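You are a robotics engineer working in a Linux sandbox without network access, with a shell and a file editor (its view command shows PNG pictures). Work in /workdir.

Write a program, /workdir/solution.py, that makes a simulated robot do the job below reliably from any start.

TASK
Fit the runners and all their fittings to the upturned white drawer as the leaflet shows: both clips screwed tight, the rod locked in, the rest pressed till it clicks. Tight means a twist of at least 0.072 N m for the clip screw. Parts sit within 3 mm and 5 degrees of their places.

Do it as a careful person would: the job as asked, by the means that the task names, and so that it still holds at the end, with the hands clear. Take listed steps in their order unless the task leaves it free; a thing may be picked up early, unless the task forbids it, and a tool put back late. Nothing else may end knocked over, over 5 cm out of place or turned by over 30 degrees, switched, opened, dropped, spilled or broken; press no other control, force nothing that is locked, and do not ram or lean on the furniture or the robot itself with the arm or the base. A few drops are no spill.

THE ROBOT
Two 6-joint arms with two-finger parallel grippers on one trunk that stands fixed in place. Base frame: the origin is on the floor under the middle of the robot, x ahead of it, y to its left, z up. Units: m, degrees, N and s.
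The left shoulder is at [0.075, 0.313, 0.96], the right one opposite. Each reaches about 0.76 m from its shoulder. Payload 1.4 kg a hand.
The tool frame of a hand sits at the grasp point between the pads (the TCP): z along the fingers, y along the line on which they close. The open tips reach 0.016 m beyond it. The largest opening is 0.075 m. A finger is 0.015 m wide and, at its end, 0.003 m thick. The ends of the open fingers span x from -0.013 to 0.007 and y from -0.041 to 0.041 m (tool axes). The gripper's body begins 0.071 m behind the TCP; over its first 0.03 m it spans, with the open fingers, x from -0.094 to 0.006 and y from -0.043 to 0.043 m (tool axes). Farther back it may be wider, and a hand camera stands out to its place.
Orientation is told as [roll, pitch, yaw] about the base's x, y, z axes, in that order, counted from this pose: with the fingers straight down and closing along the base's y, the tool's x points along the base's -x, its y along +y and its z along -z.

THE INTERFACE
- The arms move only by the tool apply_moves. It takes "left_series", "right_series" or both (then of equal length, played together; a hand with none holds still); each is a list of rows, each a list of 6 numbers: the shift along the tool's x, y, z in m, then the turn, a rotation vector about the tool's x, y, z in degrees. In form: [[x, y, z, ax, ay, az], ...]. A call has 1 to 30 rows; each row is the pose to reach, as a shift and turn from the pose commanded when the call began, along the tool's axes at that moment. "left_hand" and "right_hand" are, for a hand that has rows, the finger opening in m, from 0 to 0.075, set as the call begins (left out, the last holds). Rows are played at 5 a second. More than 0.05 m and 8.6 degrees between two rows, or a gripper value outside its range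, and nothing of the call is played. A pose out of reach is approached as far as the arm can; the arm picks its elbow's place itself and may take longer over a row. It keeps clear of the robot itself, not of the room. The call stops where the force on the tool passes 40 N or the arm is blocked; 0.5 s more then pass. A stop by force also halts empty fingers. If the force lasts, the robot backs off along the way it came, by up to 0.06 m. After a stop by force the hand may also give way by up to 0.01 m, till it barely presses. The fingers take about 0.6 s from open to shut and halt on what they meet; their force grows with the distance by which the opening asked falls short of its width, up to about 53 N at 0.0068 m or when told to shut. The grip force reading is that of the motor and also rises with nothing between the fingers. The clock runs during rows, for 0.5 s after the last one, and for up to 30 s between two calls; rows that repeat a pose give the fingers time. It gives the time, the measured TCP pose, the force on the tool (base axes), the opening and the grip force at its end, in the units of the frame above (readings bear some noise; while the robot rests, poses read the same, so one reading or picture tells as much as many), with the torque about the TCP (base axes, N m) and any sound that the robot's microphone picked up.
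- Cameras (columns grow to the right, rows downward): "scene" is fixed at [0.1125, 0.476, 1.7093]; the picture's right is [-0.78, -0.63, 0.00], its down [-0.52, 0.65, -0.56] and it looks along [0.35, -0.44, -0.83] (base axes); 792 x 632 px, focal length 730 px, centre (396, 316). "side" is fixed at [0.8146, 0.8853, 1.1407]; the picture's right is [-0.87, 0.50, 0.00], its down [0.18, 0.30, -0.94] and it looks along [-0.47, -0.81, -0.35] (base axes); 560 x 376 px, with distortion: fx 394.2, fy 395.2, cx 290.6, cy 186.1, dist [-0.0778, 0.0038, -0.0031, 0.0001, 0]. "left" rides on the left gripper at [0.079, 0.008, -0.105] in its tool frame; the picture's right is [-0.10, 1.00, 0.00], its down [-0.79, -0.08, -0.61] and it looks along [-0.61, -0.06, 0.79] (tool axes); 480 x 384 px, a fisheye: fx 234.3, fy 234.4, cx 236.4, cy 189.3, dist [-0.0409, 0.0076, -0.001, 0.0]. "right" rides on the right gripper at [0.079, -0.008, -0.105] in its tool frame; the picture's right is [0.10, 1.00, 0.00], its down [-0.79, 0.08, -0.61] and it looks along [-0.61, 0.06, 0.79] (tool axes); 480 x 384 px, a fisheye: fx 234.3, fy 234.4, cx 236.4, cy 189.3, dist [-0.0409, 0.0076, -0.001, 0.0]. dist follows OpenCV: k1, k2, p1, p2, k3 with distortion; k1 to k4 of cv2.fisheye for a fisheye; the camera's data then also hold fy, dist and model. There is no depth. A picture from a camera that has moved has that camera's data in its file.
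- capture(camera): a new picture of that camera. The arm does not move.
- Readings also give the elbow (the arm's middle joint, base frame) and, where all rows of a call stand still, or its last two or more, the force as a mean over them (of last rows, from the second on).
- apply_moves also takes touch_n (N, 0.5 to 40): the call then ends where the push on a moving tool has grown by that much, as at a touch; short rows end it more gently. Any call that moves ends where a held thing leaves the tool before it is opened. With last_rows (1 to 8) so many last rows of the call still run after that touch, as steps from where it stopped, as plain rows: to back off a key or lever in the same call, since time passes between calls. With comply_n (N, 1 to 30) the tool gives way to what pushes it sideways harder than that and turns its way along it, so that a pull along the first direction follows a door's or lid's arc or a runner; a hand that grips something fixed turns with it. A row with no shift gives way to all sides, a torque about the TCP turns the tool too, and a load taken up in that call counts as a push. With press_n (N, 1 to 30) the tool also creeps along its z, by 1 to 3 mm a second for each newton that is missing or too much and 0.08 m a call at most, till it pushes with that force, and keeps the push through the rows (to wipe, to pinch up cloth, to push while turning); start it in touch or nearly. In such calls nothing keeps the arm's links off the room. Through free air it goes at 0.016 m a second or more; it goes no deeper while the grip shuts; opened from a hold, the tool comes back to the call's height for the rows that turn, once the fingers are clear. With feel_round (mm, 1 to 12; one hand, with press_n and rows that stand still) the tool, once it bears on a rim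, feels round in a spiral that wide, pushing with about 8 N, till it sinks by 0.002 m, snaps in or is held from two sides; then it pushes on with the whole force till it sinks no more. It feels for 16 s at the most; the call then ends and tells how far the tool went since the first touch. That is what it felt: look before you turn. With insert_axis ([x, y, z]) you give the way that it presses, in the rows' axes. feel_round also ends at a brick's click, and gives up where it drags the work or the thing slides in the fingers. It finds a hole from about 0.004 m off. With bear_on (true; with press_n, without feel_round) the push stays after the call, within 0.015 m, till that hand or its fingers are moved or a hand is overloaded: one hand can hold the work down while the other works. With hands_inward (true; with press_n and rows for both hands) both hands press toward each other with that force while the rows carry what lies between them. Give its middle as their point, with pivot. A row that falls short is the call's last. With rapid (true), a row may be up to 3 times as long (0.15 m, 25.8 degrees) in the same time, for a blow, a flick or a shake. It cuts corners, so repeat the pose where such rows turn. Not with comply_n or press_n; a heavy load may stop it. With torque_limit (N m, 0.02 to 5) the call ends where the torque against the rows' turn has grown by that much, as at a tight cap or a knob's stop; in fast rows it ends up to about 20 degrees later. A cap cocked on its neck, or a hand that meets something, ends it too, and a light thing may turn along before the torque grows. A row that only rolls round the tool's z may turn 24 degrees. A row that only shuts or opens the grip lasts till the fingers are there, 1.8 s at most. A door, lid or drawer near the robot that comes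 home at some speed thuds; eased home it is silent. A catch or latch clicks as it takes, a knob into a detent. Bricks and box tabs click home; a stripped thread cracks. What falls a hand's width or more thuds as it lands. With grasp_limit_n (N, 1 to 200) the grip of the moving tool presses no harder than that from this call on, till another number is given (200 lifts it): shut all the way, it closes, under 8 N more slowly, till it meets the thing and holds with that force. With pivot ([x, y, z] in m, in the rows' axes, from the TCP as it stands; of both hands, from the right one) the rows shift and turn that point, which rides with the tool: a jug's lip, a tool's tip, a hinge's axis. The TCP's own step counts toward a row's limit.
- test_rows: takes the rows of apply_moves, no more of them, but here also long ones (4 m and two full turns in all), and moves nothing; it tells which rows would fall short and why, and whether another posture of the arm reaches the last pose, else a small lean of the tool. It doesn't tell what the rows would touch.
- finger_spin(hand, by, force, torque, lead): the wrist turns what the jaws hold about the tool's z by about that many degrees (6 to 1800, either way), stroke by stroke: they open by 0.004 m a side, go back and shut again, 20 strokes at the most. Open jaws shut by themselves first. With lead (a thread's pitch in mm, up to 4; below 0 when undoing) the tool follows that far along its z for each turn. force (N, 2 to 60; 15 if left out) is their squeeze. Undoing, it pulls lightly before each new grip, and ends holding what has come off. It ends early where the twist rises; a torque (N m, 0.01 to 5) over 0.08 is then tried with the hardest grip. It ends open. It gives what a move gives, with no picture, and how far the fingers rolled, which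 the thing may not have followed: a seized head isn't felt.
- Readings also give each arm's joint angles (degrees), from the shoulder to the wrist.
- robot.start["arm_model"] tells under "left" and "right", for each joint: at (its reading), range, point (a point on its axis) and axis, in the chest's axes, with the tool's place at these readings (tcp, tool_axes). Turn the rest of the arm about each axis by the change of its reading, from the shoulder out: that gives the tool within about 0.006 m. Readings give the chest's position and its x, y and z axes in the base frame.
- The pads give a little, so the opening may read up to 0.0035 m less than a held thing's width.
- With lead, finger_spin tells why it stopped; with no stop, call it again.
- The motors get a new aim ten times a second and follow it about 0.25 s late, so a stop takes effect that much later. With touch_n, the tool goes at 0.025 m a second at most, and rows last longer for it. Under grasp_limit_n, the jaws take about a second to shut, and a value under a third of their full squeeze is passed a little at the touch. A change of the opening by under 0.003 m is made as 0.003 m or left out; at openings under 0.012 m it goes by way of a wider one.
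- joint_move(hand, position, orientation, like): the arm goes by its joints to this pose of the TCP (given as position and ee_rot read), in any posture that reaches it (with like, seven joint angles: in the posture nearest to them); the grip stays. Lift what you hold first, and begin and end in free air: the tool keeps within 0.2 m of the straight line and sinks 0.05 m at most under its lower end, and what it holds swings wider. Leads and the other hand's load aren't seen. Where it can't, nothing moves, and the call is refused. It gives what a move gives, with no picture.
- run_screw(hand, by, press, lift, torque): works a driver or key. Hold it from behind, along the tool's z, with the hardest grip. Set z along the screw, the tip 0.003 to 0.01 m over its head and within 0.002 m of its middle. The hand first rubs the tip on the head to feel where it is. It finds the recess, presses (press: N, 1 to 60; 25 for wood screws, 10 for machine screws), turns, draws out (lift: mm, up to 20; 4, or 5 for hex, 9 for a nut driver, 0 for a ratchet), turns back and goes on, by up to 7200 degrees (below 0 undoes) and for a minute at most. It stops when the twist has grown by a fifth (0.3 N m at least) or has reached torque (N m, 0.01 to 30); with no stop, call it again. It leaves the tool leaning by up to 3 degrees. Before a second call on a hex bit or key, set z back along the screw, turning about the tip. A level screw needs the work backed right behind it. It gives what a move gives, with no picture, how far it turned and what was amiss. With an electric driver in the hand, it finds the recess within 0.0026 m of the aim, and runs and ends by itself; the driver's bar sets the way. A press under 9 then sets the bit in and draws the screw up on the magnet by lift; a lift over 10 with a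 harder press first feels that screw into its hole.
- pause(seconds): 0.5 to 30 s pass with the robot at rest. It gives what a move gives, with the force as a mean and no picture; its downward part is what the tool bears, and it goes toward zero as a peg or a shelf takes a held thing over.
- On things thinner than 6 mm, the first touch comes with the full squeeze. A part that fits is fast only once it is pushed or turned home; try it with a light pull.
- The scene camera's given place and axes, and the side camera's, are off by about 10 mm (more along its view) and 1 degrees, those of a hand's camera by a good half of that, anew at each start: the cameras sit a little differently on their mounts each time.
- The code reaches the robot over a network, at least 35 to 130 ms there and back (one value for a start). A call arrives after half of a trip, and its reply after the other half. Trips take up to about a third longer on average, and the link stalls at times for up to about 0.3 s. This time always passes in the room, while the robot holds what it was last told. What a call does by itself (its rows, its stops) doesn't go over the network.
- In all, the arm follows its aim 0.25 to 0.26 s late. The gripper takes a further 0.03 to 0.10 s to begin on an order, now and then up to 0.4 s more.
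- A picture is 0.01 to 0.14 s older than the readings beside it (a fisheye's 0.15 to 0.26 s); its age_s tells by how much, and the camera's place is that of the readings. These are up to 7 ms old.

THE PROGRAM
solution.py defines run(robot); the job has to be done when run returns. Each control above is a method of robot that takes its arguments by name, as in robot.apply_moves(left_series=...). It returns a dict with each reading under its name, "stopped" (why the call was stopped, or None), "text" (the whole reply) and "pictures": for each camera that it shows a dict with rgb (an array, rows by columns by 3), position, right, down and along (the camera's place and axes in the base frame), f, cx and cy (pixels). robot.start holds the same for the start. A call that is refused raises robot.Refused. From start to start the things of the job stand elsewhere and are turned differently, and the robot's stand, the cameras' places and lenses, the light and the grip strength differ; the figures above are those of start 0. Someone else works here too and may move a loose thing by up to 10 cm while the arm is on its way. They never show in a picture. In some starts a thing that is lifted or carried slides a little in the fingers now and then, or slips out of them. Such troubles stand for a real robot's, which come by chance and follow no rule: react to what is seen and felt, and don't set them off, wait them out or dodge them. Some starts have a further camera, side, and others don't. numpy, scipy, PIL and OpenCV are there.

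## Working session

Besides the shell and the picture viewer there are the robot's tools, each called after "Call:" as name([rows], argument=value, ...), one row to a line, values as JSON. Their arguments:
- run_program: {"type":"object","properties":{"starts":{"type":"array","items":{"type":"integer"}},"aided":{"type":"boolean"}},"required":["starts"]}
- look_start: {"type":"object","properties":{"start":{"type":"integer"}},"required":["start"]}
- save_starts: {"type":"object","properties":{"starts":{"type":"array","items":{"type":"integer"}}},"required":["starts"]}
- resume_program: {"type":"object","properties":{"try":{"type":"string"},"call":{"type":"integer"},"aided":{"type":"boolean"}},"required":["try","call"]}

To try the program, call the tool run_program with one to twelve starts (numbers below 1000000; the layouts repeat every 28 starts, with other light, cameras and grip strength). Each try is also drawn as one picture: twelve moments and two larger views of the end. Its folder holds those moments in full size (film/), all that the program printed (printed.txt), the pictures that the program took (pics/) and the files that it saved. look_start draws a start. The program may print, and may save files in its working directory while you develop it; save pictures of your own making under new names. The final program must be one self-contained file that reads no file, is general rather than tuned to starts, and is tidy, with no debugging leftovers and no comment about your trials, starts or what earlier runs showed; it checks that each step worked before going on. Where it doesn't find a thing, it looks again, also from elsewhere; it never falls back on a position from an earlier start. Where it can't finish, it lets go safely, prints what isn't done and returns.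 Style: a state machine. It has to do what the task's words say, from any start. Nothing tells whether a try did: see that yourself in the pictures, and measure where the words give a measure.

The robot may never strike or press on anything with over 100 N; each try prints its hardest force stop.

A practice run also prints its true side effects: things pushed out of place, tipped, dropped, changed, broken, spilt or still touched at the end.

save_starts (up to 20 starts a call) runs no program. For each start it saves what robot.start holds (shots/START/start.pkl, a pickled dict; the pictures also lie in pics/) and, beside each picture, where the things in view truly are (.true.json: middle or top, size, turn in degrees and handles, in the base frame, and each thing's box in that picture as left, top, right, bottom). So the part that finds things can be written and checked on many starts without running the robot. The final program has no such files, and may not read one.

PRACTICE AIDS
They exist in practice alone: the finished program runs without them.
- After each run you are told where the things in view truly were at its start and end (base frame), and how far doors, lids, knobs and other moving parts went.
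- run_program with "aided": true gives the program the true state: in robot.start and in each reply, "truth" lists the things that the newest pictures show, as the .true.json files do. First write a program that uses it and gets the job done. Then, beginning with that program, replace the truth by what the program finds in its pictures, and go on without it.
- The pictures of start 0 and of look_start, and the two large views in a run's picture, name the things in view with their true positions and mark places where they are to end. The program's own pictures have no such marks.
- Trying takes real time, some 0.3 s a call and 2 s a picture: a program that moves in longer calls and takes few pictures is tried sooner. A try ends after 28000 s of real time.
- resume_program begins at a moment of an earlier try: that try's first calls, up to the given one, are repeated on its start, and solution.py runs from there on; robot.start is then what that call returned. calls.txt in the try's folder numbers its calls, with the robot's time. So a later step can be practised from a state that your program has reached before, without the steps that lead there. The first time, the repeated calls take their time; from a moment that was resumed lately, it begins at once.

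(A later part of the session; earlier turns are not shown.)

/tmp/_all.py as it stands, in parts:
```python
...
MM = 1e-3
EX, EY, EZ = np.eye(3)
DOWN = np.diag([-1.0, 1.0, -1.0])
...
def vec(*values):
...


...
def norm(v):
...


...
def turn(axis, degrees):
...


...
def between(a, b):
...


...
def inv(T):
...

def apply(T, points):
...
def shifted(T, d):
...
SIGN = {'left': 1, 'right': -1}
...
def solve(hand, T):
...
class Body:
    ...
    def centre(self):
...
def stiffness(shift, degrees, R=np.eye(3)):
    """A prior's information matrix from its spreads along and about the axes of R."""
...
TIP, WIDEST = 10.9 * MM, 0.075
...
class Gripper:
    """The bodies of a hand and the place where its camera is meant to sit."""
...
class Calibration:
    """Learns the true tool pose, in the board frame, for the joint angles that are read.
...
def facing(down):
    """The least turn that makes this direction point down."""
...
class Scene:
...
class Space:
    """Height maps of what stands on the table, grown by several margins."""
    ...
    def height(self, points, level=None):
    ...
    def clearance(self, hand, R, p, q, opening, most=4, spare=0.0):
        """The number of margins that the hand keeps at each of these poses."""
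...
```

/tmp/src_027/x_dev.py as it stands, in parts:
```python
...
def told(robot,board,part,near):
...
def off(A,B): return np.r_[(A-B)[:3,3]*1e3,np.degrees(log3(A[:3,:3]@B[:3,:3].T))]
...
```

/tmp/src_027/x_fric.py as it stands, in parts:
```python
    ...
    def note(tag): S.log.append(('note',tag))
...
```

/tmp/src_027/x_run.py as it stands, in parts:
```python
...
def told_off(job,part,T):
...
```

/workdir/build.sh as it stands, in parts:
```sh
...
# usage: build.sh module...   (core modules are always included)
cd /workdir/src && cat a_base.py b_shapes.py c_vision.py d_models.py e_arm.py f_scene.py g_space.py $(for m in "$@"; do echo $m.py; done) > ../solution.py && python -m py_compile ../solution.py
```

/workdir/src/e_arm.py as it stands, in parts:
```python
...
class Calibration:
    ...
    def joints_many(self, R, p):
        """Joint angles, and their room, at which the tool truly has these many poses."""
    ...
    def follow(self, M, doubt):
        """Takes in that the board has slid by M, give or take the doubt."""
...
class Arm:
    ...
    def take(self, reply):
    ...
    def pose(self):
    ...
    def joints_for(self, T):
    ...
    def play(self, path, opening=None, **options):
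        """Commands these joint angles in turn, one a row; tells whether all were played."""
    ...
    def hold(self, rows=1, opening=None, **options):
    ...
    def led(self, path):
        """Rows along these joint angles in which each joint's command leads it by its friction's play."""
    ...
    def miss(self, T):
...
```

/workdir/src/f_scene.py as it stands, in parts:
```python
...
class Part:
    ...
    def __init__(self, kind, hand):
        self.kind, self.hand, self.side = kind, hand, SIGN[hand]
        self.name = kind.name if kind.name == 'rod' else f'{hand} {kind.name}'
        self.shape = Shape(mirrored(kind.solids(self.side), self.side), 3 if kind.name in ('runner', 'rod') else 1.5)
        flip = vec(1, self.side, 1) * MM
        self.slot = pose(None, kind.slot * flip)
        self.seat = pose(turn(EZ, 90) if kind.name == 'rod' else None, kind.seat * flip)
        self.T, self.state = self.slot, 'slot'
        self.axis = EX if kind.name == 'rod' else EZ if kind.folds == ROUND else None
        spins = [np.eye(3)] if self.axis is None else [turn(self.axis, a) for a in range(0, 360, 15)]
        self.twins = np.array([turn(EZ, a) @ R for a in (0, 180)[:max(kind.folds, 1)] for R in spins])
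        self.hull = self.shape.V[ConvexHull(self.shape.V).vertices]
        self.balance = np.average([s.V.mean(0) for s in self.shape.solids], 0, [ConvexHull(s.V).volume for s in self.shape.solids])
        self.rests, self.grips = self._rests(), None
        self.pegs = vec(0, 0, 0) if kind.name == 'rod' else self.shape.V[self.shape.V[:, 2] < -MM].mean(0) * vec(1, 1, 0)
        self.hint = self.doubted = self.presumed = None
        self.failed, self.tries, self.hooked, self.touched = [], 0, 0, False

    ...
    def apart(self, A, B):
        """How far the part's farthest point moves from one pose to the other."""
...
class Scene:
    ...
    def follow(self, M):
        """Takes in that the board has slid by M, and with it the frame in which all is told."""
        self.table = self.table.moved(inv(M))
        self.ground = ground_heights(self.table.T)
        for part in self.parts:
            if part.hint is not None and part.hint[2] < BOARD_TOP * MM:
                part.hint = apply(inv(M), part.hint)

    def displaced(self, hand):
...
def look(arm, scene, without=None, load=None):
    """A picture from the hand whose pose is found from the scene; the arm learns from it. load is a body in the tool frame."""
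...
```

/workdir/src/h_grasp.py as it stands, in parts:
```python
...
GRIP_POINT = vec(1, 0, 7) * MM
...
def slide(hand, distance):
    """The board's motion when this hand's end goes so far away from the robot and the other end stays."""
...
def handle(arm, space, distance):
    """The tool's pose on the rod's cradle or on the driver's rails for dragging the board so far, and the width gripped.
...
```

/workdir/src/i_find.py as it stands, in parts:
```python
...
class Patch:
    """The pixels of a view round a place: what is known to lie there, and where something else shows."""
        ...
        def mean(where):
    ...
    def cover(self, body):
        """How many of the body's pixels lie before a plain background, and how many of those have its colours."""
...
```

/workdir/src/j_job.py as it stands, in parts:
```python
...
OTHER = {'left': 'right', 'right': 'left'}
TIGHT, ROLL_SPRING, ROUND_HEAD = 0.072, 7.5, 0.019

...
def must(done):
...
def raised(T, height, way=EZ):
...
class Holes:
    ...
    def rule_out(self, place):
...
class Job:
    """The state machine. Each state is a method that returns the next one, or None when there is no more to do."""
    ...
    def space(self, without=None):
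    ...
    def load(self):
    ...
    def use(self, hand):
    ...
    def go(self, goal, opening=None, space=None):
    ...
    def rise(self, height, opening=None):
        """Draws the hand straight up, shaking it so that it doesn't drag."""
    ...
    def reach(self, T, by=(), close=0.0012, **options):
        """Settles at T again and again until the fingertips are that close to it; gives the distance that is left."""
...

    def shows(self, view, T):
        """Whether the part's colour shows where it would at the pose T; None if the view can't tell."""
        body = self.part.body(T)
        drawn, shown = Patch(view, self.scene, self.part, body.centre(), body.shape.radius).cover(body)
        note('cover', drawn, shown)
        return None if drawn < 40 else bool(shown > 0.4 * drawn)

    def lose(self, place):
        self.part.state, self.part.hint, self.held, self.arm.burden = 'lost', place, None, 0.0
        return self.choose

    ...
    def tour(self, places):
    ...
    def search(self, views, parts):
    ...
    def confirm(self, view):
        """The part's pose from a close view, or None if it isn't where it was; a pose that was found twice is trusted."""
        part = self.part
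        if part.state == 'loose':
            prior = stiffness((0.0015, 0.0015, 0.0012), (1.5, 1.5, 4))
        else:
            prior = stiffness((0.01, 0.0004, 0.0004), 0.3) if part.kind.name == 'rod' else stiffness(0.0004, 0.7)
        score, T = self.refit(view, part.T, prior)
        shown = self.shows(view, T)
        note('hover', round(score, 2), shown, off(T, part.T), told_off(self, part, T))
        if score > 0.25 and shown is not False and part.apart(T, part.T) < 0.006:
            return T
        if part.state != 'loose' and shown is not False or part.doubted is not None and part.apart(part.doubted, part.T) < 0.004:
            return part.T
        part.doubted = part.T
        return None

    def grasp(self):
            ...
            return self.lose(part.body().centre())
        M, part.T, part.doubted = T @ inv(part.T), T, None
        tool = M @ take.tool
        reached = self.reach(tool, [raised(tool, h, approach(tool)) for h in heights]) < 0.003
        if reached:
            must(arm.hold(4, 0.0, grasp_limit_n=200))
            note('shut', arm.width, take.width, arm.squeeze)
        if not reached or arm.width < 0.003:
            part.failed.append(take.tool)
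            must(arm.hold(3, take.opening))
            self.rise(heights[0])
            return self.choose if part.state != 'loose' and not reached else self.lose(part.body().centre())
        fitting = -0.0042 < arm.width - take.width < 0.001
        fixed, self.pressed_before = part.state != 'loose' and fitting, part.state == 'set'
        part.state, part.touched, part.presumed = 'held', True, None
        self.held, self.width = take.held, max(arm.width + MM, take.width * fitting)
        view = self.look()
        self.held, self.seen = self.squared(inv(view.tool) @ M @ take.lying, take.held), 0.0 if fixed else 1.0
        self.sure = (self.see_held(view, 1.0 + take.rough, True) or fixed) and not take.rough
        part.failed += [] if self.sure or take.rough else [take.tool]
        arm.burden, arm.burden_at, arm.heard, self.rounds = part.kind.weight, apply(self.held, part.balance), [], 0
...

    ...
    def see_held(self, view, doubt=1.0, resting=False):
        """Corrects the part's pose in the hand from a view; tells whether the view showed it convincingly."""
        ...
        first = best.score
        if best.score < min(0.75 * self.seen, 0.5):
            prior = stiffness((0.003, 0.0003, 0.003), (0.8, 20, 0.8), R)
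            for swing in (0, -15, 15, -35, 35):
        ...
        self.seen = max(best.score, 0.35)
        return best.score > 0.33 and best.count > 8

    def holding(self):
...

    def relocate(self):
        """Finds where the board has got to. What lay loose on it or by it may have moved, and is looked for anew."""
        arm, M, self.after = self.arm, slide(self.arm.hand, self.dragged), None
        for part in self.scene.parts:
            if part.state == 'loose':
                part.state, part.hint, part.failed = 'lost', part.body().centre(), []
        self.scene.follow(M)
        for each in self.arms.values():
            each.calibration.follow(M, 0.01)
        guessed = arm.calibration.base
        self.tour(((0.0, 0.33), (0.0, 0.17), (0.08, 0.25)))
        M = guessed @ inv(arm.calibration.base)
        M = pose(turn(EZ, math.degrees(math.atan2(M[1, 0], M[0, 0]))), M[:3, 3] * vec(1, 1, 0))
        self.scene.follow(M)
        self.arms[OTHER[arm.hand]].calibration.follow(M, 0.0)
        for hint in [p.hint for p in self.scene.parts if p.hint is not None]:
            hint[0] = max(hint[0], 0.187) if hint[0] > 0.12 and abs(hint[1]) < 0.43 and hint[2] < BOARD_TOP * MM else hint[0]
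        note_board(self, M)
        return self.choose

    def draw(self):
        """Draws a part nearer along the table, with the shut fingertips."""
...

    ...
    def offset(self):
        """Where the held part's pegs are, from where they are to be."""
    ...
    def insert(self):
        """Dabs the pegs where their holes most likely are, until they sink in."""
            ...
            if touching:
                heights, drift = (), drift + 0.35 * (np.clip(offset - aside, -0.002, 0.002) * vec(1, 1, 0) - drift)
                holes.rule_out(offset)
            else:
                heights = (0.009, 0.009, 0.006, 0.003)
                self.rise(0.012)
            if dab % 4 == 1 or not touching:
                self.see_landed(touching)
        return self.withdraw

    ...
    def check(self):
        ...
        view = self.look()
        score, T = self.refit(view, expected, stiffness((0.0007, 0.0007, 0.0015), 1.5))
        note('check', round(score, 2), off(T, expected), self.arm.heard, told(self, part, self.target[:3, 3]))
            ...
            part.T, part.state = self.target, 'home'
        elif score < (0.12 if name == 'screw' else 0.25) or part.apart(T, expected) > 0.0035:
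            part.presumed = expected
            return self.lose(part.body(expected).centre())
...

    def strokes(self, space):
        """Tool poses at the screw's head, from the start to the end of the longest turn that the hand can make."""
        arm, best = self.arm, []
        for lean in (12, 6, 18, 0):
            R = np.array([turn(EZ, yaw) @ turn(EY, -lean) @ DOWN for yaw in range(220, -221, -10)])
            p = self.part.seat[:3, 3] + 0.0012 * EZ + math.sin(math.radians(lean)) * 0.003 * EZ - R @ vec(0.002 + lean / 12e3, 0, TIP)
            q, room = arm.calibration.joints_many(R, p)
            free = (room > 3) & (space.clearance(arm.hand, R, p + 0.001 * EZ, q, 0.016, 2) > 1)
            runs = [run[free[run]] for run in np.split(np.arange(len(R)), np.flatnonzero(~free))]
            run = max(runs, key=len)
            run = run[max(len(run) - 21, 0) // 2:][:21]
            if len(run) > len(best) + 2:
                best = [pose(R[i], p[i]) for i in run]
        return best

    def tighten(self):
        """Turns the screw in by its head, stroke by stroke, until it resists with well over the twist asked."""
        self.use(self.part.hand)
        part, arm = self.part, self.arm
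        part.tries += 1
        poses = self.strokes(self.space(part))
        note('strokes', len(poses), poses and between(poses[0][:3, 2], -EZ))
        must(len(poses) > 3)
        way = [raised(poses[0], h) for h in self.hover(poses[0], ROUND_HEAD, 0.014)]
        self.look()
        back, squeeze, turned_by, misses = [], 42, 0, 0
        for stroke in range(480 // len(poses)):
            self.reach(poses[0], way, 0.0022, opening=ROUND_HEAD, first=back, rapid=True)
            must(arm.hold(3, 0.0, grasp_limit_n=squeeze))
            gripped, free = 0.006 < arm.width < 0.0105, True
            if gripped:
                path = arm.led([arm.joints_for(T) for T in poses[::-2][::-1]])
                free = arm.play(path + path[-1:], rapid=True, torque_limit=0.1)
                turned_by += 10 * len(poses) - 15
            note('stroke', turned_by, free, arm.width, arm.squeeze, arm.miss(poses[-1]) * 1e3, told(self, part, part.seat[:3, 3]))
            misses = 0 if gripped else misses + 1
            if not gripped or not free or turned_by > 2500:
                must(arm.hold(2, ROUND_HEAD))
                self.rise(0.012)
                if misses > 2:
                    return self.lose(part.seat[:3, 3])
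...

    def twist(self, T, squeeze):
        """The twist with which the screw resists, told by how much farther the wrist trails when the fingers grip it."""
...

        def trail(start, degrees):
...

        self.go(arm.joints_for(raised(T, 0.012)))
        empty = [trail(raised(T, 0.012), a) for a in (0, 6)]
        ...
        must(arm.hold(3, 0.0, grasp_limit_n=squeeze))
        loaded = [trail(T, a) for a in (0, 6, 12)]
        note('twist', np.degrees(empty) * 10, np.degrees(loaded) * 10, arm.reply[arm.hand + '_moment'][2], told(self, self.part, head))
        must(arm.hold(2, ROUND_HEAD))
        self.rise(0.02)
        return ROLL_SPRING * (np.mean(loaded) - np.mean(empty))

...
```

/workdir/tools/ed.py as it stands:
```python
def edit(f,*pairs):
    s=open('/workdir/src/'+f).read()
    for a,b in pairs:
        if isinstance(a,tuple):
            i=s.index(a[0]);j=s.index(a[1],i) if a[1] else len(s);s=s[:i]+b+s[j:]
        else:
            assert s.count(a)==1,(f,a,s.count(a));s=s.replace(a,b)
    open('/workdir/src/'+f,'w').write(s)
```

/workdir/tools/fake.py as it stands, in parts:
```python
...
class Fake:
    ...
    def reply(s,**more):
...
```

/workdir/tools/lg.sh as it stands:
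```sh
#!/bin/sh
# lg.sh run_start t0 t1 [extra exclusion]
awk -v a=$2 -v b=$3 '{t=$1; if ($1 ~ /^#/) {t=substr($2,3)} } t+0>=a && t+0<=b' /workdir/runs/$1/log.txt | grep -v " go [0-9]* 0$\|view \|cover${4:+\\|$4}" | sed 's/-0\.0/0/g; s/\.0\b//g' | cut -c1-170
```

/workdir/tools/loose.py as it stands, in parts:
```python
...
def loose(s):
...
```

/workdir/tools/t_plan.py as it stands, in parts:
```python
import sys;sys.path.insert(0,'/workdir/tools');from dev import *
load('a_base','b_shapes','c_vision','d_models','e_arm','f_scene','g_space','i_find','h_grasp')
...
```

```bash
cd /workdir && sh tools/lg.sh 027_start15 1695 1810 "sighting\|spot" | head -32; sh tools/lg.sh 027_start15 2295 2420 "sighting\|spot" | head -30; sh tools/lg.sh 027_start4 1902 2010 "sighting\|spot" | head -24
```

```text
 1695 hover 0.12 True [0.1 0.3 0 -0.1 0.2 0.1] tilt 91/90 ERR[0.1 -0.3 -0.4]
 1695 GIVE UP left runner
 1695 == right damper loose 0 #787 [195.6 -280 7.3] tilt 92
 1695 take R 3.6/8.5 w52 o57 lean22c cz0 tip [0 -3.7 7.9] c [1 0 0] 
 1710 hover 0.79 True [0.9 -0.5 -0.5 -0.9 -0.8 -1] tilt 93/90 ERR[0.3 -0.5 -1.2]
 1715 reach 1 [-0.7 0.2 -0.4] [1.4 0 2.1 -1.3 -0.3 2.4]
 1717 shut 0.0508 0.052 53.1
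 1717 held 0.63 0.63 89 [-0.2 0.1 -0.2 -0.2 -0.8 0.1] tilt 94/90 ERR[0.6 0.3 -1.1]
 1719 leave (True lean71f cz0 [11 -114 107] tilt 0)
 1725 held 0.48 0.48 187 [0.2 0 0.2 -0.1 1.5 0.1] tilt 1/3 ERR[0.9 1 -0.8]
 1732 dab [0 0 0] [5.5 -0.5 5.3 -1.3 -0.4 -0.7] TRUE([5 -116 118] -91 2)
 1737 dab [-0.7 0.1 0] [4.3 -0.3 5.1 -1.8 -0.4 -0.4] TRUE([3 -115 118] -91 1)
 1737 held 0.45 0.45 170 [-1.2 0 -0.9 -0.2 -2.2 0.2] tilt 4/1 ERR[0.9 -0.4 -1.3]
 1742 dab [-1.2 0.2 0] [6.1 -0.6 5.2 -1.9 -0.8 -0.8] TRUE([6 -114 118] -91 3)
 1749 dab [-1.5 0.4 0] [3.6 0 4.7 0 -0.1 -0.3] TRUE([4 -114 118] -91 5)
 1757 dab [-1.6 0.4 0] [2.7 0.4 4.7 0.2 -0.3 -0.3] TRUE([3 -114 118] -91 5)
 1762 dab [-1.8 0.2 0] [4.6 0.1 5 -1.7 -0.6 -0.6] TRUE([5 -113 118] -91 3)
 1762 held 0.45 0.45 180 [-0.2 0.1 -0.2 -0.1 -1.3 0] tilt 3/3 ERR[0.6 -1.3 -1.4]
 1767 dab [-1.8 0.2 0] [1.8 0.1 5.6 -1.4 -0.1 -0.2] TRUE([2 -113 118] -91 5)
 1772 dab [-1.9 0.1 0] [1.3 0.1 5.5 -1 -0.2 -1.1] TRUE([2 -113 118] -92 5)
 1778 dab [-2.2 0.1 0] [1.7 -0.2 5.5 -0.4 -0.8 -0.3] TRUE([2 -113 118] -91 6)
 1783 dab [-2.2 0.1 0] [4.4 -0.2 5.2 -1.5 -0.9 0.7] TRUE([4 -113 118] -90 5)
 1783 held 0.47 0.47 181 [-0.1 0.1 -0.2 -0.2 -1.5 0.1] tilt 3/5 ERR[1.1 -1.4 -0.9]
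 1788 dab [-2.2 0.2 0] [4.5 0.7 6 -1.4 -0.7 -0.6] TRUE([6 -113 118] -91 6)
 1793 dab [-2.2 0 0] [3.1 -0.2 5.8 -0.8 -0.9 -1.3] TRUE([4 -113 118] -92 7)
 1799 dab [-2.2 0 0] [3.1 0.6 5.9 -0.8 -0.7 -0.4] TRUE([3 -112 118] -91 7)
 1804 dab [-2.2 -0.2 0] [1.6 -0.1 5.8 -0.6 -0.4 0.6] TRUE([2 -113 118] -90 7)
 1804 held 0.47 0.47 174 [-0.1 0.2 -0.1 -0.2 -1.2 0] tilt 2/7 ERR[1.1 -1.4 -0.4]
 1807 leave (False lean14c cz0 [5.6 -315 26] tilt 90)
 2295 check 0.66 [0 0.5 -0.9 -0.6 -0.5 0] (snap) 
 2295 == left lock slot 0 #1060 [105 330 19.8] tilt 0
 2295 take L 0.5/0.6 w22 o36 lean10c cz0 tip [1.7 0 3.9] c [0 1 0] 
 2308 hover 0.68 True [-0.2 0 -0.2 0 -0.1 0.2] tilt 0/0 ERR[-0.2 0 -0.4]
 2314 reach 1 [0.1 -0.2 0.5] [-2.2 0.9 3.7 0.7 0.5 0.4]
 2316 shut 0.0208 0.022 53.2
 2316 held 0.5 0.5 65 [-0.2 0.1 0 0 -0.8 0.1] tilt 1/0 ERR[0 0.5 -0.4]
 2318 leave (True lean9c cz0 [99 114 129] tilt 0)
 2321 held 0.61 0.61 62 [0 0.1 -0.3 -0.1 2.7 0.1] tilt 3/1 ERR[1 -1 0.2]
 2329 dab [0 0 0] [-8.9 5 -17.4 1.1 1.6 -0.1] TRUE([90 119 114] -90 1)
 2332 held 0.46 0.46 66 [0.1 -0.1 0.1 0 -0.4 -0.1] tilt 2/1 ERR[1 -0.5 -0.4]
 2341 dab [0 0 0] [-5.8 3.1 -13.5 0.8 1.6 -0.1] TRUE([93 117 118] -90 1)
 2343 held 0.51 0.51 64 [0.2 0 0.3 0 -1.8 0] tilt 1/1 ERR[0.5 0 -0.8]
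 2352 dab [0 0 0] [-4.1 2.3 -12 0.9 1 -0.4] TRUE([94 116 119] -90 2)
 2354 held 0.46 0.46 71 [-0.1 0 0 0 -0.7 0] tilt 1/1 ERR[0 0.2 -0.7]
 2362 dab [0 0 0] [-5.6 2.2 -14.5 0.7 1.3 -0.2] TRUE([93 116 117] -90 2)
 2364 held 0.54 0.54 66 [0 0 0 0 0.1 -0.1] tilt 1/2 ERR[0.7 -0.1 -0.3]
 2373 dab [0 0 0] [-3.9 2.1 -13 0.5 0.9 -0.2] TRUE([95 116 118] -90 2)
 2376 held 0.37 0.57 87 [1.1 0.6 -0.4 -0.2 -13.2 0.4] tilt 13/1 ERR[-1.5 0.1 -0.7]
 2383 dab [0 0 0] [17.3 -7.8 -1.5 -1.5 -4 0] TRUE([116 107 130] -90 10)
 2384 held 0.39 0.39 80 [0 -0.3 0 0.1 0.1 -0.4] tilt 5/10 ERR[-0.6 0.4 0.3]
 2392 dab [0 0 0] [17.2 -7 -5.4 -1.2 -3.5 -0.2] TRUE([117 107 126] -90 10)
 2393 held 0.41 0.41 68 [-0.1 -0.1 0 0.1 0 -0.1] tilt 5/9 ERR[-0.7 0.2 -0.6]
 2400 dab [0 0 0] [21.8 -8.5 -2.2 -1.5 -5.1 -2.1] TRUE([122 105 130] -92 9)
 2402 held 0.44 0.44 66 [0 -0.1 0 0 0.3 -0.1] tilt 6/8 ERR[-1.4 -0.3 -0.7]
 2408 dab [0 0 0] [12.2 -6.6 -8.2 -1.6 -2.6 -0.4] TRUE([113 107 123] -91 11)
 2411 held 0.43 0.43 65 [0.1 -0.1 0 0 -0.1 0] tilt 5/10 ERR[-0.5 0.1 -0.2]
 2418 dab [0 0 0] [13.1 -4.8 3.7 -1 -3.4 2] TRUE([113 108 135] -88 10)
 2418 held 0.4 0.4 66 [-0.1 0 -0.1 0 -0.3 0] tilt 4/10 ERR[-0.3 0.2 -0.1]
 1902 GIVE UP right screw
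 1902 == left screw slot 0 #970 [-135 345 19] tilt 0
 1902 take L 1.9/2.6 w9 o23 lean20f cz0 tip [-0.4 0 -1] c [0 1 0] 
 1908 hover 0.38 True [-0.1 0 0 0 0 0] tilt 0/0 ERR[-1.1 0 0]
 1926 reach 6 [1.5 -0.6 0.3] [1.4 2.8 4.6 -3.4 -2.9 1.7]
 1928 shut 0.0076 0.008823 60.3
 1928 held 0.15 0.15 28 [-0.2 0 -0.1 0 0 0] tilt 0/1 ERR[-0.7 0.4 0]
 1930 leave (True lean19f cz0 [-100 72 97] tilt 0)
 1934 held 0.53 0.53 31 [0 0.1 0 -0.1 0.5 0] tilt 1/1 ERR[-0.3 1.5 0.1]
 1940 dab [0 0 0] [2 -1.1 20.7 0.4 -1.1 0.4] TRUE([-98 70 111] -60 2)
 1943 held 0.62 0.62 30 [-0.1 0.1 -0.1 0 -0.1 0] tilt 2/2 ERR[-0.7 0.8 0.2]
 1950 dab [0 0 0] [3.1 -1.4 20.6 -0.6 -1.4 0.5] TRUE([-96 70 111] -60 2)
 1950 held 0.51 0.51 28 [0.1 0 0.1 0 0.3 0] tilt 1/2 ERR[-0.9 0.9 0.1]
 1956 dab [-0.7 0.5 0] [-0.4 -1.5 19.7 -0.3 -1 0.3] TRUE([-100 70 111] -59 2)
 1961 dab [-0.5 1 0] [3.7 -0.6 20.1 -0.1 -1.7 0.6] TRUE([-97 70 111] -60 3)
 1966 dab [-1.1 1.2 0] [2.7 -0.8 20 -0.6 -1.2 0.3] TRUE([-97 70 111] -60 2)
 1971 dab [-1.4 1.5 0] [0 -0.2 19.9 -0.1 -1.1 0.6] TRUE([-100 71 111] -59 2)
 1971 held 0.55 0.55 29 [-0.1 0 0 0 0.1 0] tilt 1/2 ERR[-0.2 0.7 -1]
 1977 dab [-0.9 1.8 0] [1.3 0 19 -0.4 -1 -0.1] TRUE([-99 71 111] -60 2)
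 1982 dab [-2.1 1.9 0] [-0.3 0.2 19.1 -0.2 -1.3 -3.1] TRUE([-100 72 111] -63 2)
 1988 dab [-2.9 1.7 0] [-1.7 0.5 18.9 -0.1 -1.1 0.5] TRUE([-102 71 111] -59 2)
 1993 dab [-1 2.3 0] [0.7 0.3 18.8 -0.4 -1 3.9] TRUE([-99 72 111] -56 2)
 1993 held 0.55 0.55 26 [0.1 0 0 0 0.7 0] tilt 1/2 ERR[0 0.4 -1.9]
 1998 dab [-2.8 1.2 0] [-0.8 -0.4 18.8 0.3 -1.9 0.2] TRUE([-101 70 111] -60 3)
```

```bash
cd /workdir && sh tools/lg.sh 027_start4 215 480 "sighting\|spot" | cut -c1-150 | head -50; grep -h "strokes" runs/027_*/log.txt | awk '{printf "%s/%s ",$3,$4}'; sh tools/lg.sh 027_start19 240 320 | cut -c1-130 | head -24
```

```text
  216 held 0.44 0.44 25 [0 0 0 0 0 0] tilt 1/0 ERR[1.1 0.9 0.8]
  220 check 0.67 [0.1 0 0.3 0 0.1 0] () TRUE([-101 -73 95] -89 0)
  220 == right screw set 1 #110 [-100 -72 95] tilt 0
  220 strokes 19 0
  228 reach 0 [1.8 -0.4 1.1] [0.2 -2.5 0.6 1.5 1.2 1]
  234 stroke 175 True 0.0078 39.1 [-1 -0.3 0.8] TRUE([-100 -73 94] 93 0)
  239 reach 0 [0.6 -1.5 1] [0.1 -3 0.8 1.7 1.8 0.7]
  244 stroke 350 True 0.0078 43.5 [-1.3 1.1 0.2] TRUE([-100 -73 94] -84 0)
  251 reach 1 [0 -0.8 1.2] [-0.3 -3.3 0.6 2.1 2.5 0.2]
  256 stroke 525 True 0.0078 43.9 [-0.9 0.6 0.5] TRUE([-100 -73 94] 99 0)
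  263 reach 1 [0.9 -0.6 -0.3] [-0.8 -2.9 0.6 2 3.2 0.4]
  269 stroke 700 True 0.0078 44.7 [-1.3 -0.9 -0.9] TRUE([-100 -73 93] -77 0)
  274 reach 0 [0.5 -1 -0.2] [-0.8 -2.6 0.6 2 3.6 0.6]
  279 stroke 875 True 0.0078 44.6 [-1.3 -0.2 -0.9] TRUE([-100 -73 93] 107 0)
  284 reach 0 [1.4 0.3 -0.4] [-1 -1.5 -0.4 2.2 3.5 0.9]
  290 stroke 1050 True 0.0078 43.4 [-1.3 -1.6 -0.7] TRUE([-101 -73 92] -71 0)
  295 reach 0 [0.1 -1.5 0.4] [-1 -1.6 -0.3 2.6 4 0.4]
  300 stroke 1225 True 0.0078 44.8 [-1.3 0.4 0] TRUE([-101 -73 92] 109 0)
  305 reach 0 [1 -1 1.1] [-1.1 -1.5 -0.9 3.2 4.4 0.3]
  310 stroke 1400 True 0.0076 48.3 [-1.2 0.2 0.3] TRUE([-101 -73 92] -70 0)
  315 reach 0 [1.9 0.7 0.4] [-1 -0.7 -1.9 3.6 4.6 0.1]
   #141 t=320 apply_moves {'stopped': 'stopped in row 10 (right hand): the torque grew by the amount asked; the commanded pose is now the measured one
  320 stroke 1575 False 0.0078 43.4 [0.5 -1.3 -0.3] TRUE([-100 -73 91] 131 0)
  342 reach 4 [-1.4 -0.1 -1.2] [-1.3 0.2 -2.2 4.3 4.3 0.2]
  348 twist [3.3 4.5] [8.5 10.2 9.1] 0.09 TRUE([-100 -73 91] 116 0)
  366 reach 3 [-3 -4.4 11.2] [-2.4 -6.5 -7.2 8.2 5 1.8]
  368 stroke 1575 True 0 4.1 [-6.7 1.5 -0.2] TRUE([-100 -73 91] 116 0)
  388 reach 3 [-8.1 0.5 9.3] [-1 -6.2 -7.2 8.2 1.2 2.7]
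  389 stroke 1575 True 0 42.3 [-6.3 4.6 7.2] TRUE([-100 -70 100] 121 2)
  412 reach 3 [-9.1 -5.6 9.3] [0 -4.8 -6 7.3 3.5 2]
  414 stroke 1575 True 0 44.7 [-7.1 -1.1 8.2] TRUE([-103 -76 100] 123 2)
  422 == right screw lost 2 #186 [-100 -72 95] tilt 0
18/0 19/0 16/0 17/0 17/0 19/0 18/0 16/0 18/0 18/0 19/0 19/0   241 stroke 155 True 0.0078 38.9 [0.1 -0.4 0.8] TRUE([-100 -73 94] 83 0)
  247 reach 0 [0.6 -0.6 -0.9] [0.1 0.3 1.3 0.9 0.4 0.1]
  252 stroke 310 True 0.0078 42.5 [-0.4 1.4 -1.2] TRUE([-100 -73 94] -76 0)
  260 reach 1 [1.5 0.7 1.4] [0.2 0.8 -1.2 2.2 0.9 -0.1]
  264 stroke 465 True 0.0078 39.4 [0.5 -0.7 0.8] TRUE([-100 -73 94] 127 0)
  270 reach 0 [-0.4 -0.6 0.8] [0.3 0.6 -1.2 2.5 1.3 0.1]
   #130 t=273 apply_moves {'stopped': 'stopped in row 5 (right hand): the torque grew by the amount asked; the commanded pose is n
  273 stroke 620 False 0.0078 42.6 [-1.1 3.7 0.7] TRUE([-101 -73 94] 97 0)
  289 reach 1 [0 0.3 1.2] [0.7 0.8 -2.8 3.7 2 0]
  295 twist [5.2 4.5] [9.8 9.1 9.1] 0.09 TRUE([-101 -73 94] 87 0)
  309 reach 1 [1.5 -1.1 2.1] [0.5 0.1 -4.5 5.2 2.2 -0.6]
  314 stroke 775 True 0.0078 41.9 [-0.6 1.1 1.3] TRUE([-100 -73 93] -72 0)
  319 reach 0 [-0.8 1.2 0.1] [0.7 0.6 -5.4 5.8 2.2 -0.4]
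```

```bash
cd /workdir && export OMP_NUM_THREADS=1 && cat tools/t_plan.py | head -20 && cat > /tmp/e1.py <<'E'
import sys;sys.path.insert(0,'/workdir/tools')
from ed import edit
edit('e_arm.py',
("""            short = re.search(r'out of reach.*?row (\\d+).*?short by ([\\d.]+)', self.reply['text'], re.S)
""","""            remarks = ' '.join(str(value) for name, value in self.reply.items() if 'out of reach' in name)
            short = re.search(r'row (\\d+).*?short by (\\d+\\.?\\d*)', remarks)
"""))
edit('j_job.py',
("""TIGHT, ROLL_SPRING, ROUND_HEAD = 0.072, 7.5, 0.019""","""TIGHT, ROLL_SPRING, ROUND_HEAD, OFF_HEAD = 0.072, 7.5, 0.0175, 0.013"""),
(("    def shows(self","    def lose("),'''    def shows(self, view, T):
        """The share of the part that shows its colour where it would at the pose T; about a half if the view can't tell."""
        body = self.part.body(T)
        drawn, shown = Patch(view, self.scene, self.part, body.centre(), body.shape.radius).cover(body)
        note('cover', drawn, shown)
        return 0.55 if drawn < 40 else shown / drawn

'''),
(("        shown = self.shows(view, T)","        part.doubted = part.T"),'''        shown = self.shows(view, T)
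        note('hover', round(score, 2), round(shown, 2), off(T, part.T), told_off(self, part, T))
        if (score > 0.25 and shown > 0.4 or shown > 0.7) and part.apart(T, part.T) < 0.006:
            return T
        if (part.state != 'loose' or part.glints) and shown > 0.4 or part.doubted is not None and part.apart(part.doubted, part.T) < 0.004:
            return part.T
'''),
("""            part.failed.append(take.tool)
            must(arm.hold(3, take.opening))
""","""            part.failed.append(take.tool)
            arm.adrift |= not reached
            must(arm.hold(3, take.opening))
"""),
("""        self.sure = (self.see_held(view, 1.0 + take.rough, True) or fixed) and not take.rough
""","""        self.sure = (self.see_held(view, 1.0 + take.rough, True) or fixed or fitting and bool(part.failed)) and not take.rough
"""),
("""        if best.score < min(0.75 * self.seen, 0.5):
""","""        if best.score < min(0.75 * self.seen, 0.5) and (self.rounds or not part.glints):
"""),
("""        return best.score > 0.33 and best.count > 8
""","""        return best.score > 0.33 and best.count > 8 or part.glints
"""),
(("    def relocate(self)","    def draw(self)"),'''    def relocate(self):
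        """Finds where the board has got to. What lay loose on it or by it may have moved, and is looked for anew."""
        arm, M, self.after = self.arm, slide(self.arm.hand, self.dragged), None
        for part in self.scene.parts:
            if part.state == 'loose':
                part.state, part.hint, part.failed = 'lost', part.body().centre(), []
        self.scene.follow(M)
        for each in self.arms.values():
            each.calibration.follow(M, 0.01)
        guessed = arm.calibration.base
        self.tour(((0.0, 0.33), (0.0, 0.17), (0.08, 0.25)))
        M = guessed @ inv(arm.calibration.base)
        M = pose(turn(EZ, math.degrees(math.atan2(M[1, 0], M[0, 0]))), M[:3, 3] * vec(1, 1, 0))
        self.scene.follow(M)
        self.arms[OTHER[arm.hand]].calibration.follow(M, 0.0)
        note_board(self, M)
        return self.choose

'''),
("""                heights, drift = (), drift + 0.35 * (np.clip(offset - aside, -0.002, 0.002) * vec(1, 1, 0) - drift)
                holes.rule_out(offset)
            else:
                heights = (0.009, 0.009, 0.006, 0.003)
                self.rise(0.012)
            if dab % 4 == 1 or not touching:
""","""                heights, drift = (), drift + 0.35 * (np.clip(offset - aside, -0.004, 0.004) * vec(1, 1, 0) - drift)
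                holes.rule_out(offset)
            if not touching or norm(offset[:2] - aside[:2]) > 0.005:
                arm.adrift |= norm(offset - aside - depth * EZ) > 0.005
                heights, drift, touching = (0.009, 0.009, 0.006, 0.003), drift * (not arm.adrift), False
                self.rise(0.012)
            if dab % 4 == 1 or not touching:
"""),
("""stiffness((0.0007, 0.0007, 0.0015), 1.5))""","""stiffness((0.0007, 0.0007, 0.0012), min(1.5, 0.06 / part.shape.radius)))"""),
("""        elif score < (0.12 if name == 'screw' else 0.25) or part.apart(T, expected) > 0.0035:
""","""        elif score < 0.25 and not part.glints or part.apart(T, expected) > 0.0035 + 0.012 * part.shape.radius:
"""),
(("    def strokes(self","    def twist("),'''    def strokes(self, space):
        """Tool poses at the screw's head, from the start to the end of the longest turn that the hand can make."""
        arm, best = self.arm, []
        for lean in (12, 6, 18, 0):
            R = np.array([turn(EZ, yaw) @ turn(EY, -lean) @ DOWN for yaw in range(220, -221, -10)])
            p = self.part.seat[:3, 3] + 0.0012 * EZ + math.sin(math.radians(lean)) * 0.003 * EZ - R @ vec(0.002 + lean / 12e3, 0, TIP)
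            q, room = arm.calibration.joints_many(R, p)
            first, on, last = (space.clearance(arm.hand, R, p + MM * EZ, q, width, 3) for width in (ROUND_HEAD, 0.009, OFF_HEAD))
            runs = [range(a, b + 1) for a in np.flatnonzero(first > 2) for b in np.flatnonzero(last > 2) if 0 < b - a < 21]
            runs = [run for run in runs if room[run].min() > 3 and on[run].min() > 1]
            run = max(runs, key=lambda run: len(run) + 0.1 * min(room[run].min(), 15), default=())
            if len(run) > len(best) + 1:
                best = [pose(R[i], p[i]) for i in run]
        return best

    def tighten(self):
        """Turns the screw in by its head, stroke by stroke, until it resists with well over the twist asked."""
        self.use(self.part.hand)
        part, arm = self.part, self.arm
        part.tries += 1
        poses = self.strokes(self.space(part))
        note('strokes', len(poses), poses and between(poses[0][:3, 2], -EZ))
        must(len(poses) > 3)
        squeeze, turned_by, misses, back = 42, 0, 0, []
        for _ in range(520 // len(poses)):
            gripped = free = self.grip_head(poses[0], squeeze, back)
            if gripped:
                path = arm.led([arm.joints_for(T) for T in poses[::-2][::-1]])
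                free = arm.play(path + path[-1:], rapid=True, torque_limit=0.1)
                turned_by += 10 * len(poses) - 15
            note('stroke', turned_by, free, arm.width, arm.squeeze, arm.miss(poses[-1]) * 1e3, told(self, part, part.seat[:3, 3]))
            misses = 0 if gripped else misses + 1
            if free and turned_by < 2500:
                over = [arm.joints_for(raised(T, 0.016)) for T in poses[::-2] + poses[:1]]
                must(arm.play([solve(arm.hand, arm.command)] * 2 + arm.led(over[:1]) * 2, OFF_HEAD))
                back = arm.led(over)
                continue
            must(arm.hold(2, max(arm.width + 0.004, OFF_HEAD)))
            self.rise(0.02)
            if misses > 2:
                part.presumed = part.T
                return self.lose(part.seat[:3, 3])
            if gripped and self.twist(poses[len(poses) // 3], squeeze) > 1.25 * TIGHT:
                part.T, part.state = part.seat, 'home'
                return self.choose
            squeeze, back = 200 if turned_by > 2300 else squeeze, []
        return self.choose

    def grip_head(self, T, squeeze, back=()):
        """Comes down on the screw's head and grips it; back is the rows that lead there from the last stroke."""
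        arm = self.arm
        if not back:
            self.go(arm.joints_for(raised(T, 0.02)), ROUND_HEAD)
            self.look()
        if self.reach(T, [raised(T, h) for h in (0.014, 0.009, 0.005)], 0.0018, opening=ROUND_HEAD, first=back, rapid=True) > 0.0035:
            arm.adrift = True
            return False
        must(arm.hold(3, 0.0, grasp_limit_n=squeeze))
        return 0.006 < arm.width < 0.0105

'''),
(("        self.go(arm.joints_for(raised(T, 0.012)))","        return ROLL_SPRING"),'''        self.go(arm.joints_for(raised(T, 0.02)))
        empty = [trail(raised(T, 0.02), a) for a in (0, 6)]
        loaded = [trail(T, a) for a in (0, 6, 12)] if self.grip_head(T, squeeze) else empty
        note('twist', np.degrees(empty) * 10, np.degrees(loaded) * 10, arm.reply[arm.hand + '_moment'][2], told(self, self.part, head))
        must(arm.hold(2, max(arm.width + 0.004, OFF_HEAD)))
        self.rise(0.02)
'''),
)
edit('f_scene.py',
("""        self.hint = self.doubted = self.presumed = None
""","""        self.glints = kind.name == 'screw'
        self.hint = self.doubted = self.presumed = None
"""),
("""                part.hint = apply(inv(M), part.hint)
""","""                x, y, z = apply(inv(M), part.hint)
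                part.hint = vec(math.copysign(max(abs(x), 0.187), x) if abs(y) < 0.43 else x, y, z)
"""))
s=open('/workdir/src/j_job.py').read().replace("loaded = [trail","gripping = [trail").replace("np.degrees(loaded)","np.degrees(gripping)").replace("np.mean(loaded)","np.mean(gripping)");open('/workdir/src/j_job.py','w').write(s)
E
python /tmp/e1.py && sh build.sh i_find h_grasp j_job x_dev x_run x_all && echo ok
```

```text
import sys;sys.path.insert(0,'/workdir/tools');from dev import *
load('a_base','b_shapes','c_vision','d_models','e_arm','f_scene','g_space','i_find','h_grasp')
class FakeArm:
    def __init__(s,hand,board):
        s.hand=hand;s.side=SIGN[hand];s.calibration=Calibration(hand,board);s.gripper=Gripper(hand);s.mount=s.gripper.camera;s.opening=0.03
        s.rest=s.q=solve(hand,pose(DOWN,(0.27,0.42*s.side,0.97)))
ORDER=[(k,h) for ks in(('clip',),('screw',),('lever','wheel'),('runner',),('damper','buffer'),('bearing',),('rod',),('lock',)) for h in SIGN for k in ks if (k,h)!=('rod','right')]
def att(T):
    z=T[:3,2];return f"lean{between(z,-EZ):.0f}{'c' if T[2,0]<-0.05 else 'f'} cz{T[2,1]:.1f}"
if __name__=='__main__':
    scene=Scene();ground=ground_heights(np.eye(4))
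    for p in scene.parts:
        if p.hand=='left':
            t0=time.time();p.grips=g=Grips.of(p);print(p.name,len(g),f'{time.time()-t0:.1f}s',np.unique((g.width*1e3).round()),np.percentile(g.cost,[0,25,50,90]).round(1),[(round(between(d,-EZ)),round(m)) for d,m in p.rests])
    for bx,by in((.353,-.015),(.453,.035),(.503,-.115),(.553,-.065)):
        board=pose(None,(bx,by,.72));arm=FakeArm('left',board);print(bx,by)
        for p in scene.parts: p.state,p.T='slot',p.slot
        for k,h in ORDER:
            p=scene.part(k,h)
            if h=='left':
ok
```

```bash
cd /workdir && export OMP_NUM_THREADS=1 && cat > /tmp/e2.py <<'E'
import sys;sys.path.insert(0,'/workdir/tools')
from ed import edit
edit('j_job.py',
("""            must(arm.hold(2, max(arm.width + 0.004, OFF_HEAD)))
            self.rise(0.02)
            if misses > 2:""","""            self.leave_head()
            if misses > 2:"""),
("""        must(arm.hold(2, max(arm.width + 0.004, OFF_HEAD)))
        self.rise(0.02)
""","""        self.leave_head()
"""),
("""    def twist(self""",'''    def leave_head(self):
        must(self.arm.hold(2, self.arm.opening or self.arm.width + 0.005))
        self.rise(0.02)

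    def twist(self'''))
E
python /tmp/e2.py; cat > tools/t_new.py <<'E'
import sys;sys.path.insert(0,'/workdir/tools');from dev import *
load('a_base','b_shapes','c_vision','d_models','e_arm','f_scene','g_space','i_find','h_grasp','j_job')
def note(*a): pass
class FakeArm:
    def __init__(s,hand,board):
        s.hand=hand;s.side=SIGN[hand];s.calibration=Calibration(hand,board);s.gripper=Gripper(hand);s.mount=s.gripper.camera;s.opening=0.03
        s.rest=s.q=solve(hand,pose(DOWN,(0.27,0.42*s.side,0.97)));s.shunned=[]
def att(T):
    z=T[:3,2];return f"lean{between(z,-EZ):.0f}{'c' if T[2,0]<-0.05 else 'f'} cz{T[2,1]:.1f}"
LL=pickle.load(open('/workdir/v/loose.pkl','rb'));scene=Scene()
def lay_out(p,q,tilt,yaw):
    p.state='lost';sp=Space(scene)
    down=min([r for r in p.rests if r[1]>8],key=lambda r:abs(between(r[0],-EZ)-tilt)-0.01*r[1])[0]
    R=turn(EZ,yaw if p.kind.name!='runner' else 90)@facing(down);T=pose(R,q*MM*vec(1,1,0)-R@p.shape.centre*vec(1,1,0)-EZ*(R[2]@p.hull.T).min())
    out=EX*np.sign(q[0]) if abs(q[1])<432 else EY*np.sign(q[1]);T=shifted(T,-out*0.015*(abs(q[0])<199 and abs(q[1])<452))
    for i in range(60):
        P=apply(T,p.shape.points)
        if (P[:,2]-sp.height(P,0)).min()>-0.001: break
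        T=shifted(T,out*MM)
    p.T,p.state=T,'loose';return sp
if __name__=='__main__':
  for h in SIGN: p=scene.part('clip',h);p.T,p.state=p.seat,'home'
  sp=Space(scene);j=Job.__new__(Job)
  for bx,by in((.353,-.115),(.353,.085),(.403,-.065),(.453,.035),(.503,-.115),(.503,.055),(.553,-.065),(.553,-.015)):
    board=pose(None,(bx,by,.72));o=[]
    for h in SIGN:
        j.arm=FakeArm(h,board);j.part=scene.part('screw',h);P=j.strokes(sp)
        o.append(f"{len(P)}:"+(f"{between(P[0][:3,2],-EZ):.0f}:{math.degrees(math.atan2(P[0][1,0],P[0][0,0])):.0f}" if P else ''))
        for d in(-0.055,0.03):
            T,w=handle(j.arm,sp,d);o.append('None' if T is None else f"{att(T)[:7]} x{apply(T,GRIP_POINT)[0]*1e3:.0f} z{apply(T,GRIP_POINT)[2]*1e3:.0f}")
    print(bx,by,' | '.join(o))
E
python tools/t_new.py
```

```text
0.353 -0.115 20:18:-160 | lean15c x60 z27 | lean25f x-60 z28 | 14:0:-140 | lean40c x-50 z25 | lean25f x-80 z24
0.353 0.085 13:12:-150 | lean40c x60 z29 | lean25f x-60 z28 | 21:18:-10 | lean35c x85 z25 | lean25f x-80 z24
0.403 -0.065 13:12:-150 | lean40c x60 z29 | lean25f x-60 z28 | 12:6:-150 | lean40c x10 z25 | lean25f x-80 z24
0.453 0.035 13:12:-150 | lean40c x60 z29 | lean20f x-60 z27 | 12:0:-140 | lean40c x-20 z25 | lean25f x-80 z24
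0.503 -0.115 13:12:-150 | lean40c x-60 z29 | lean10f x-60 z27 | 13:12:-150 | lean40c x-80 z25 | lean5f  x-80 z23
0.503 0.055 13:12:-150 | lean40c x-60 z29 | lean5f  x-60 z26 | 13:0:-140 | lean40c x-50 z25 | lean15f x-80 z24
0.553 -0.065 13:12:-150 | lean40c x-60 z29 | lean5f  x-60 z26 | 13:12:-150 | lean40c x-80 z25 | lean5f  x-80 z23
0.553 -0.015 13:12:-150 | lean40c x-60 z29 | lean10f x-60 z27 | 14:0:-140 | lean40c x-80 z25 | lean5f  x-80 z23
```

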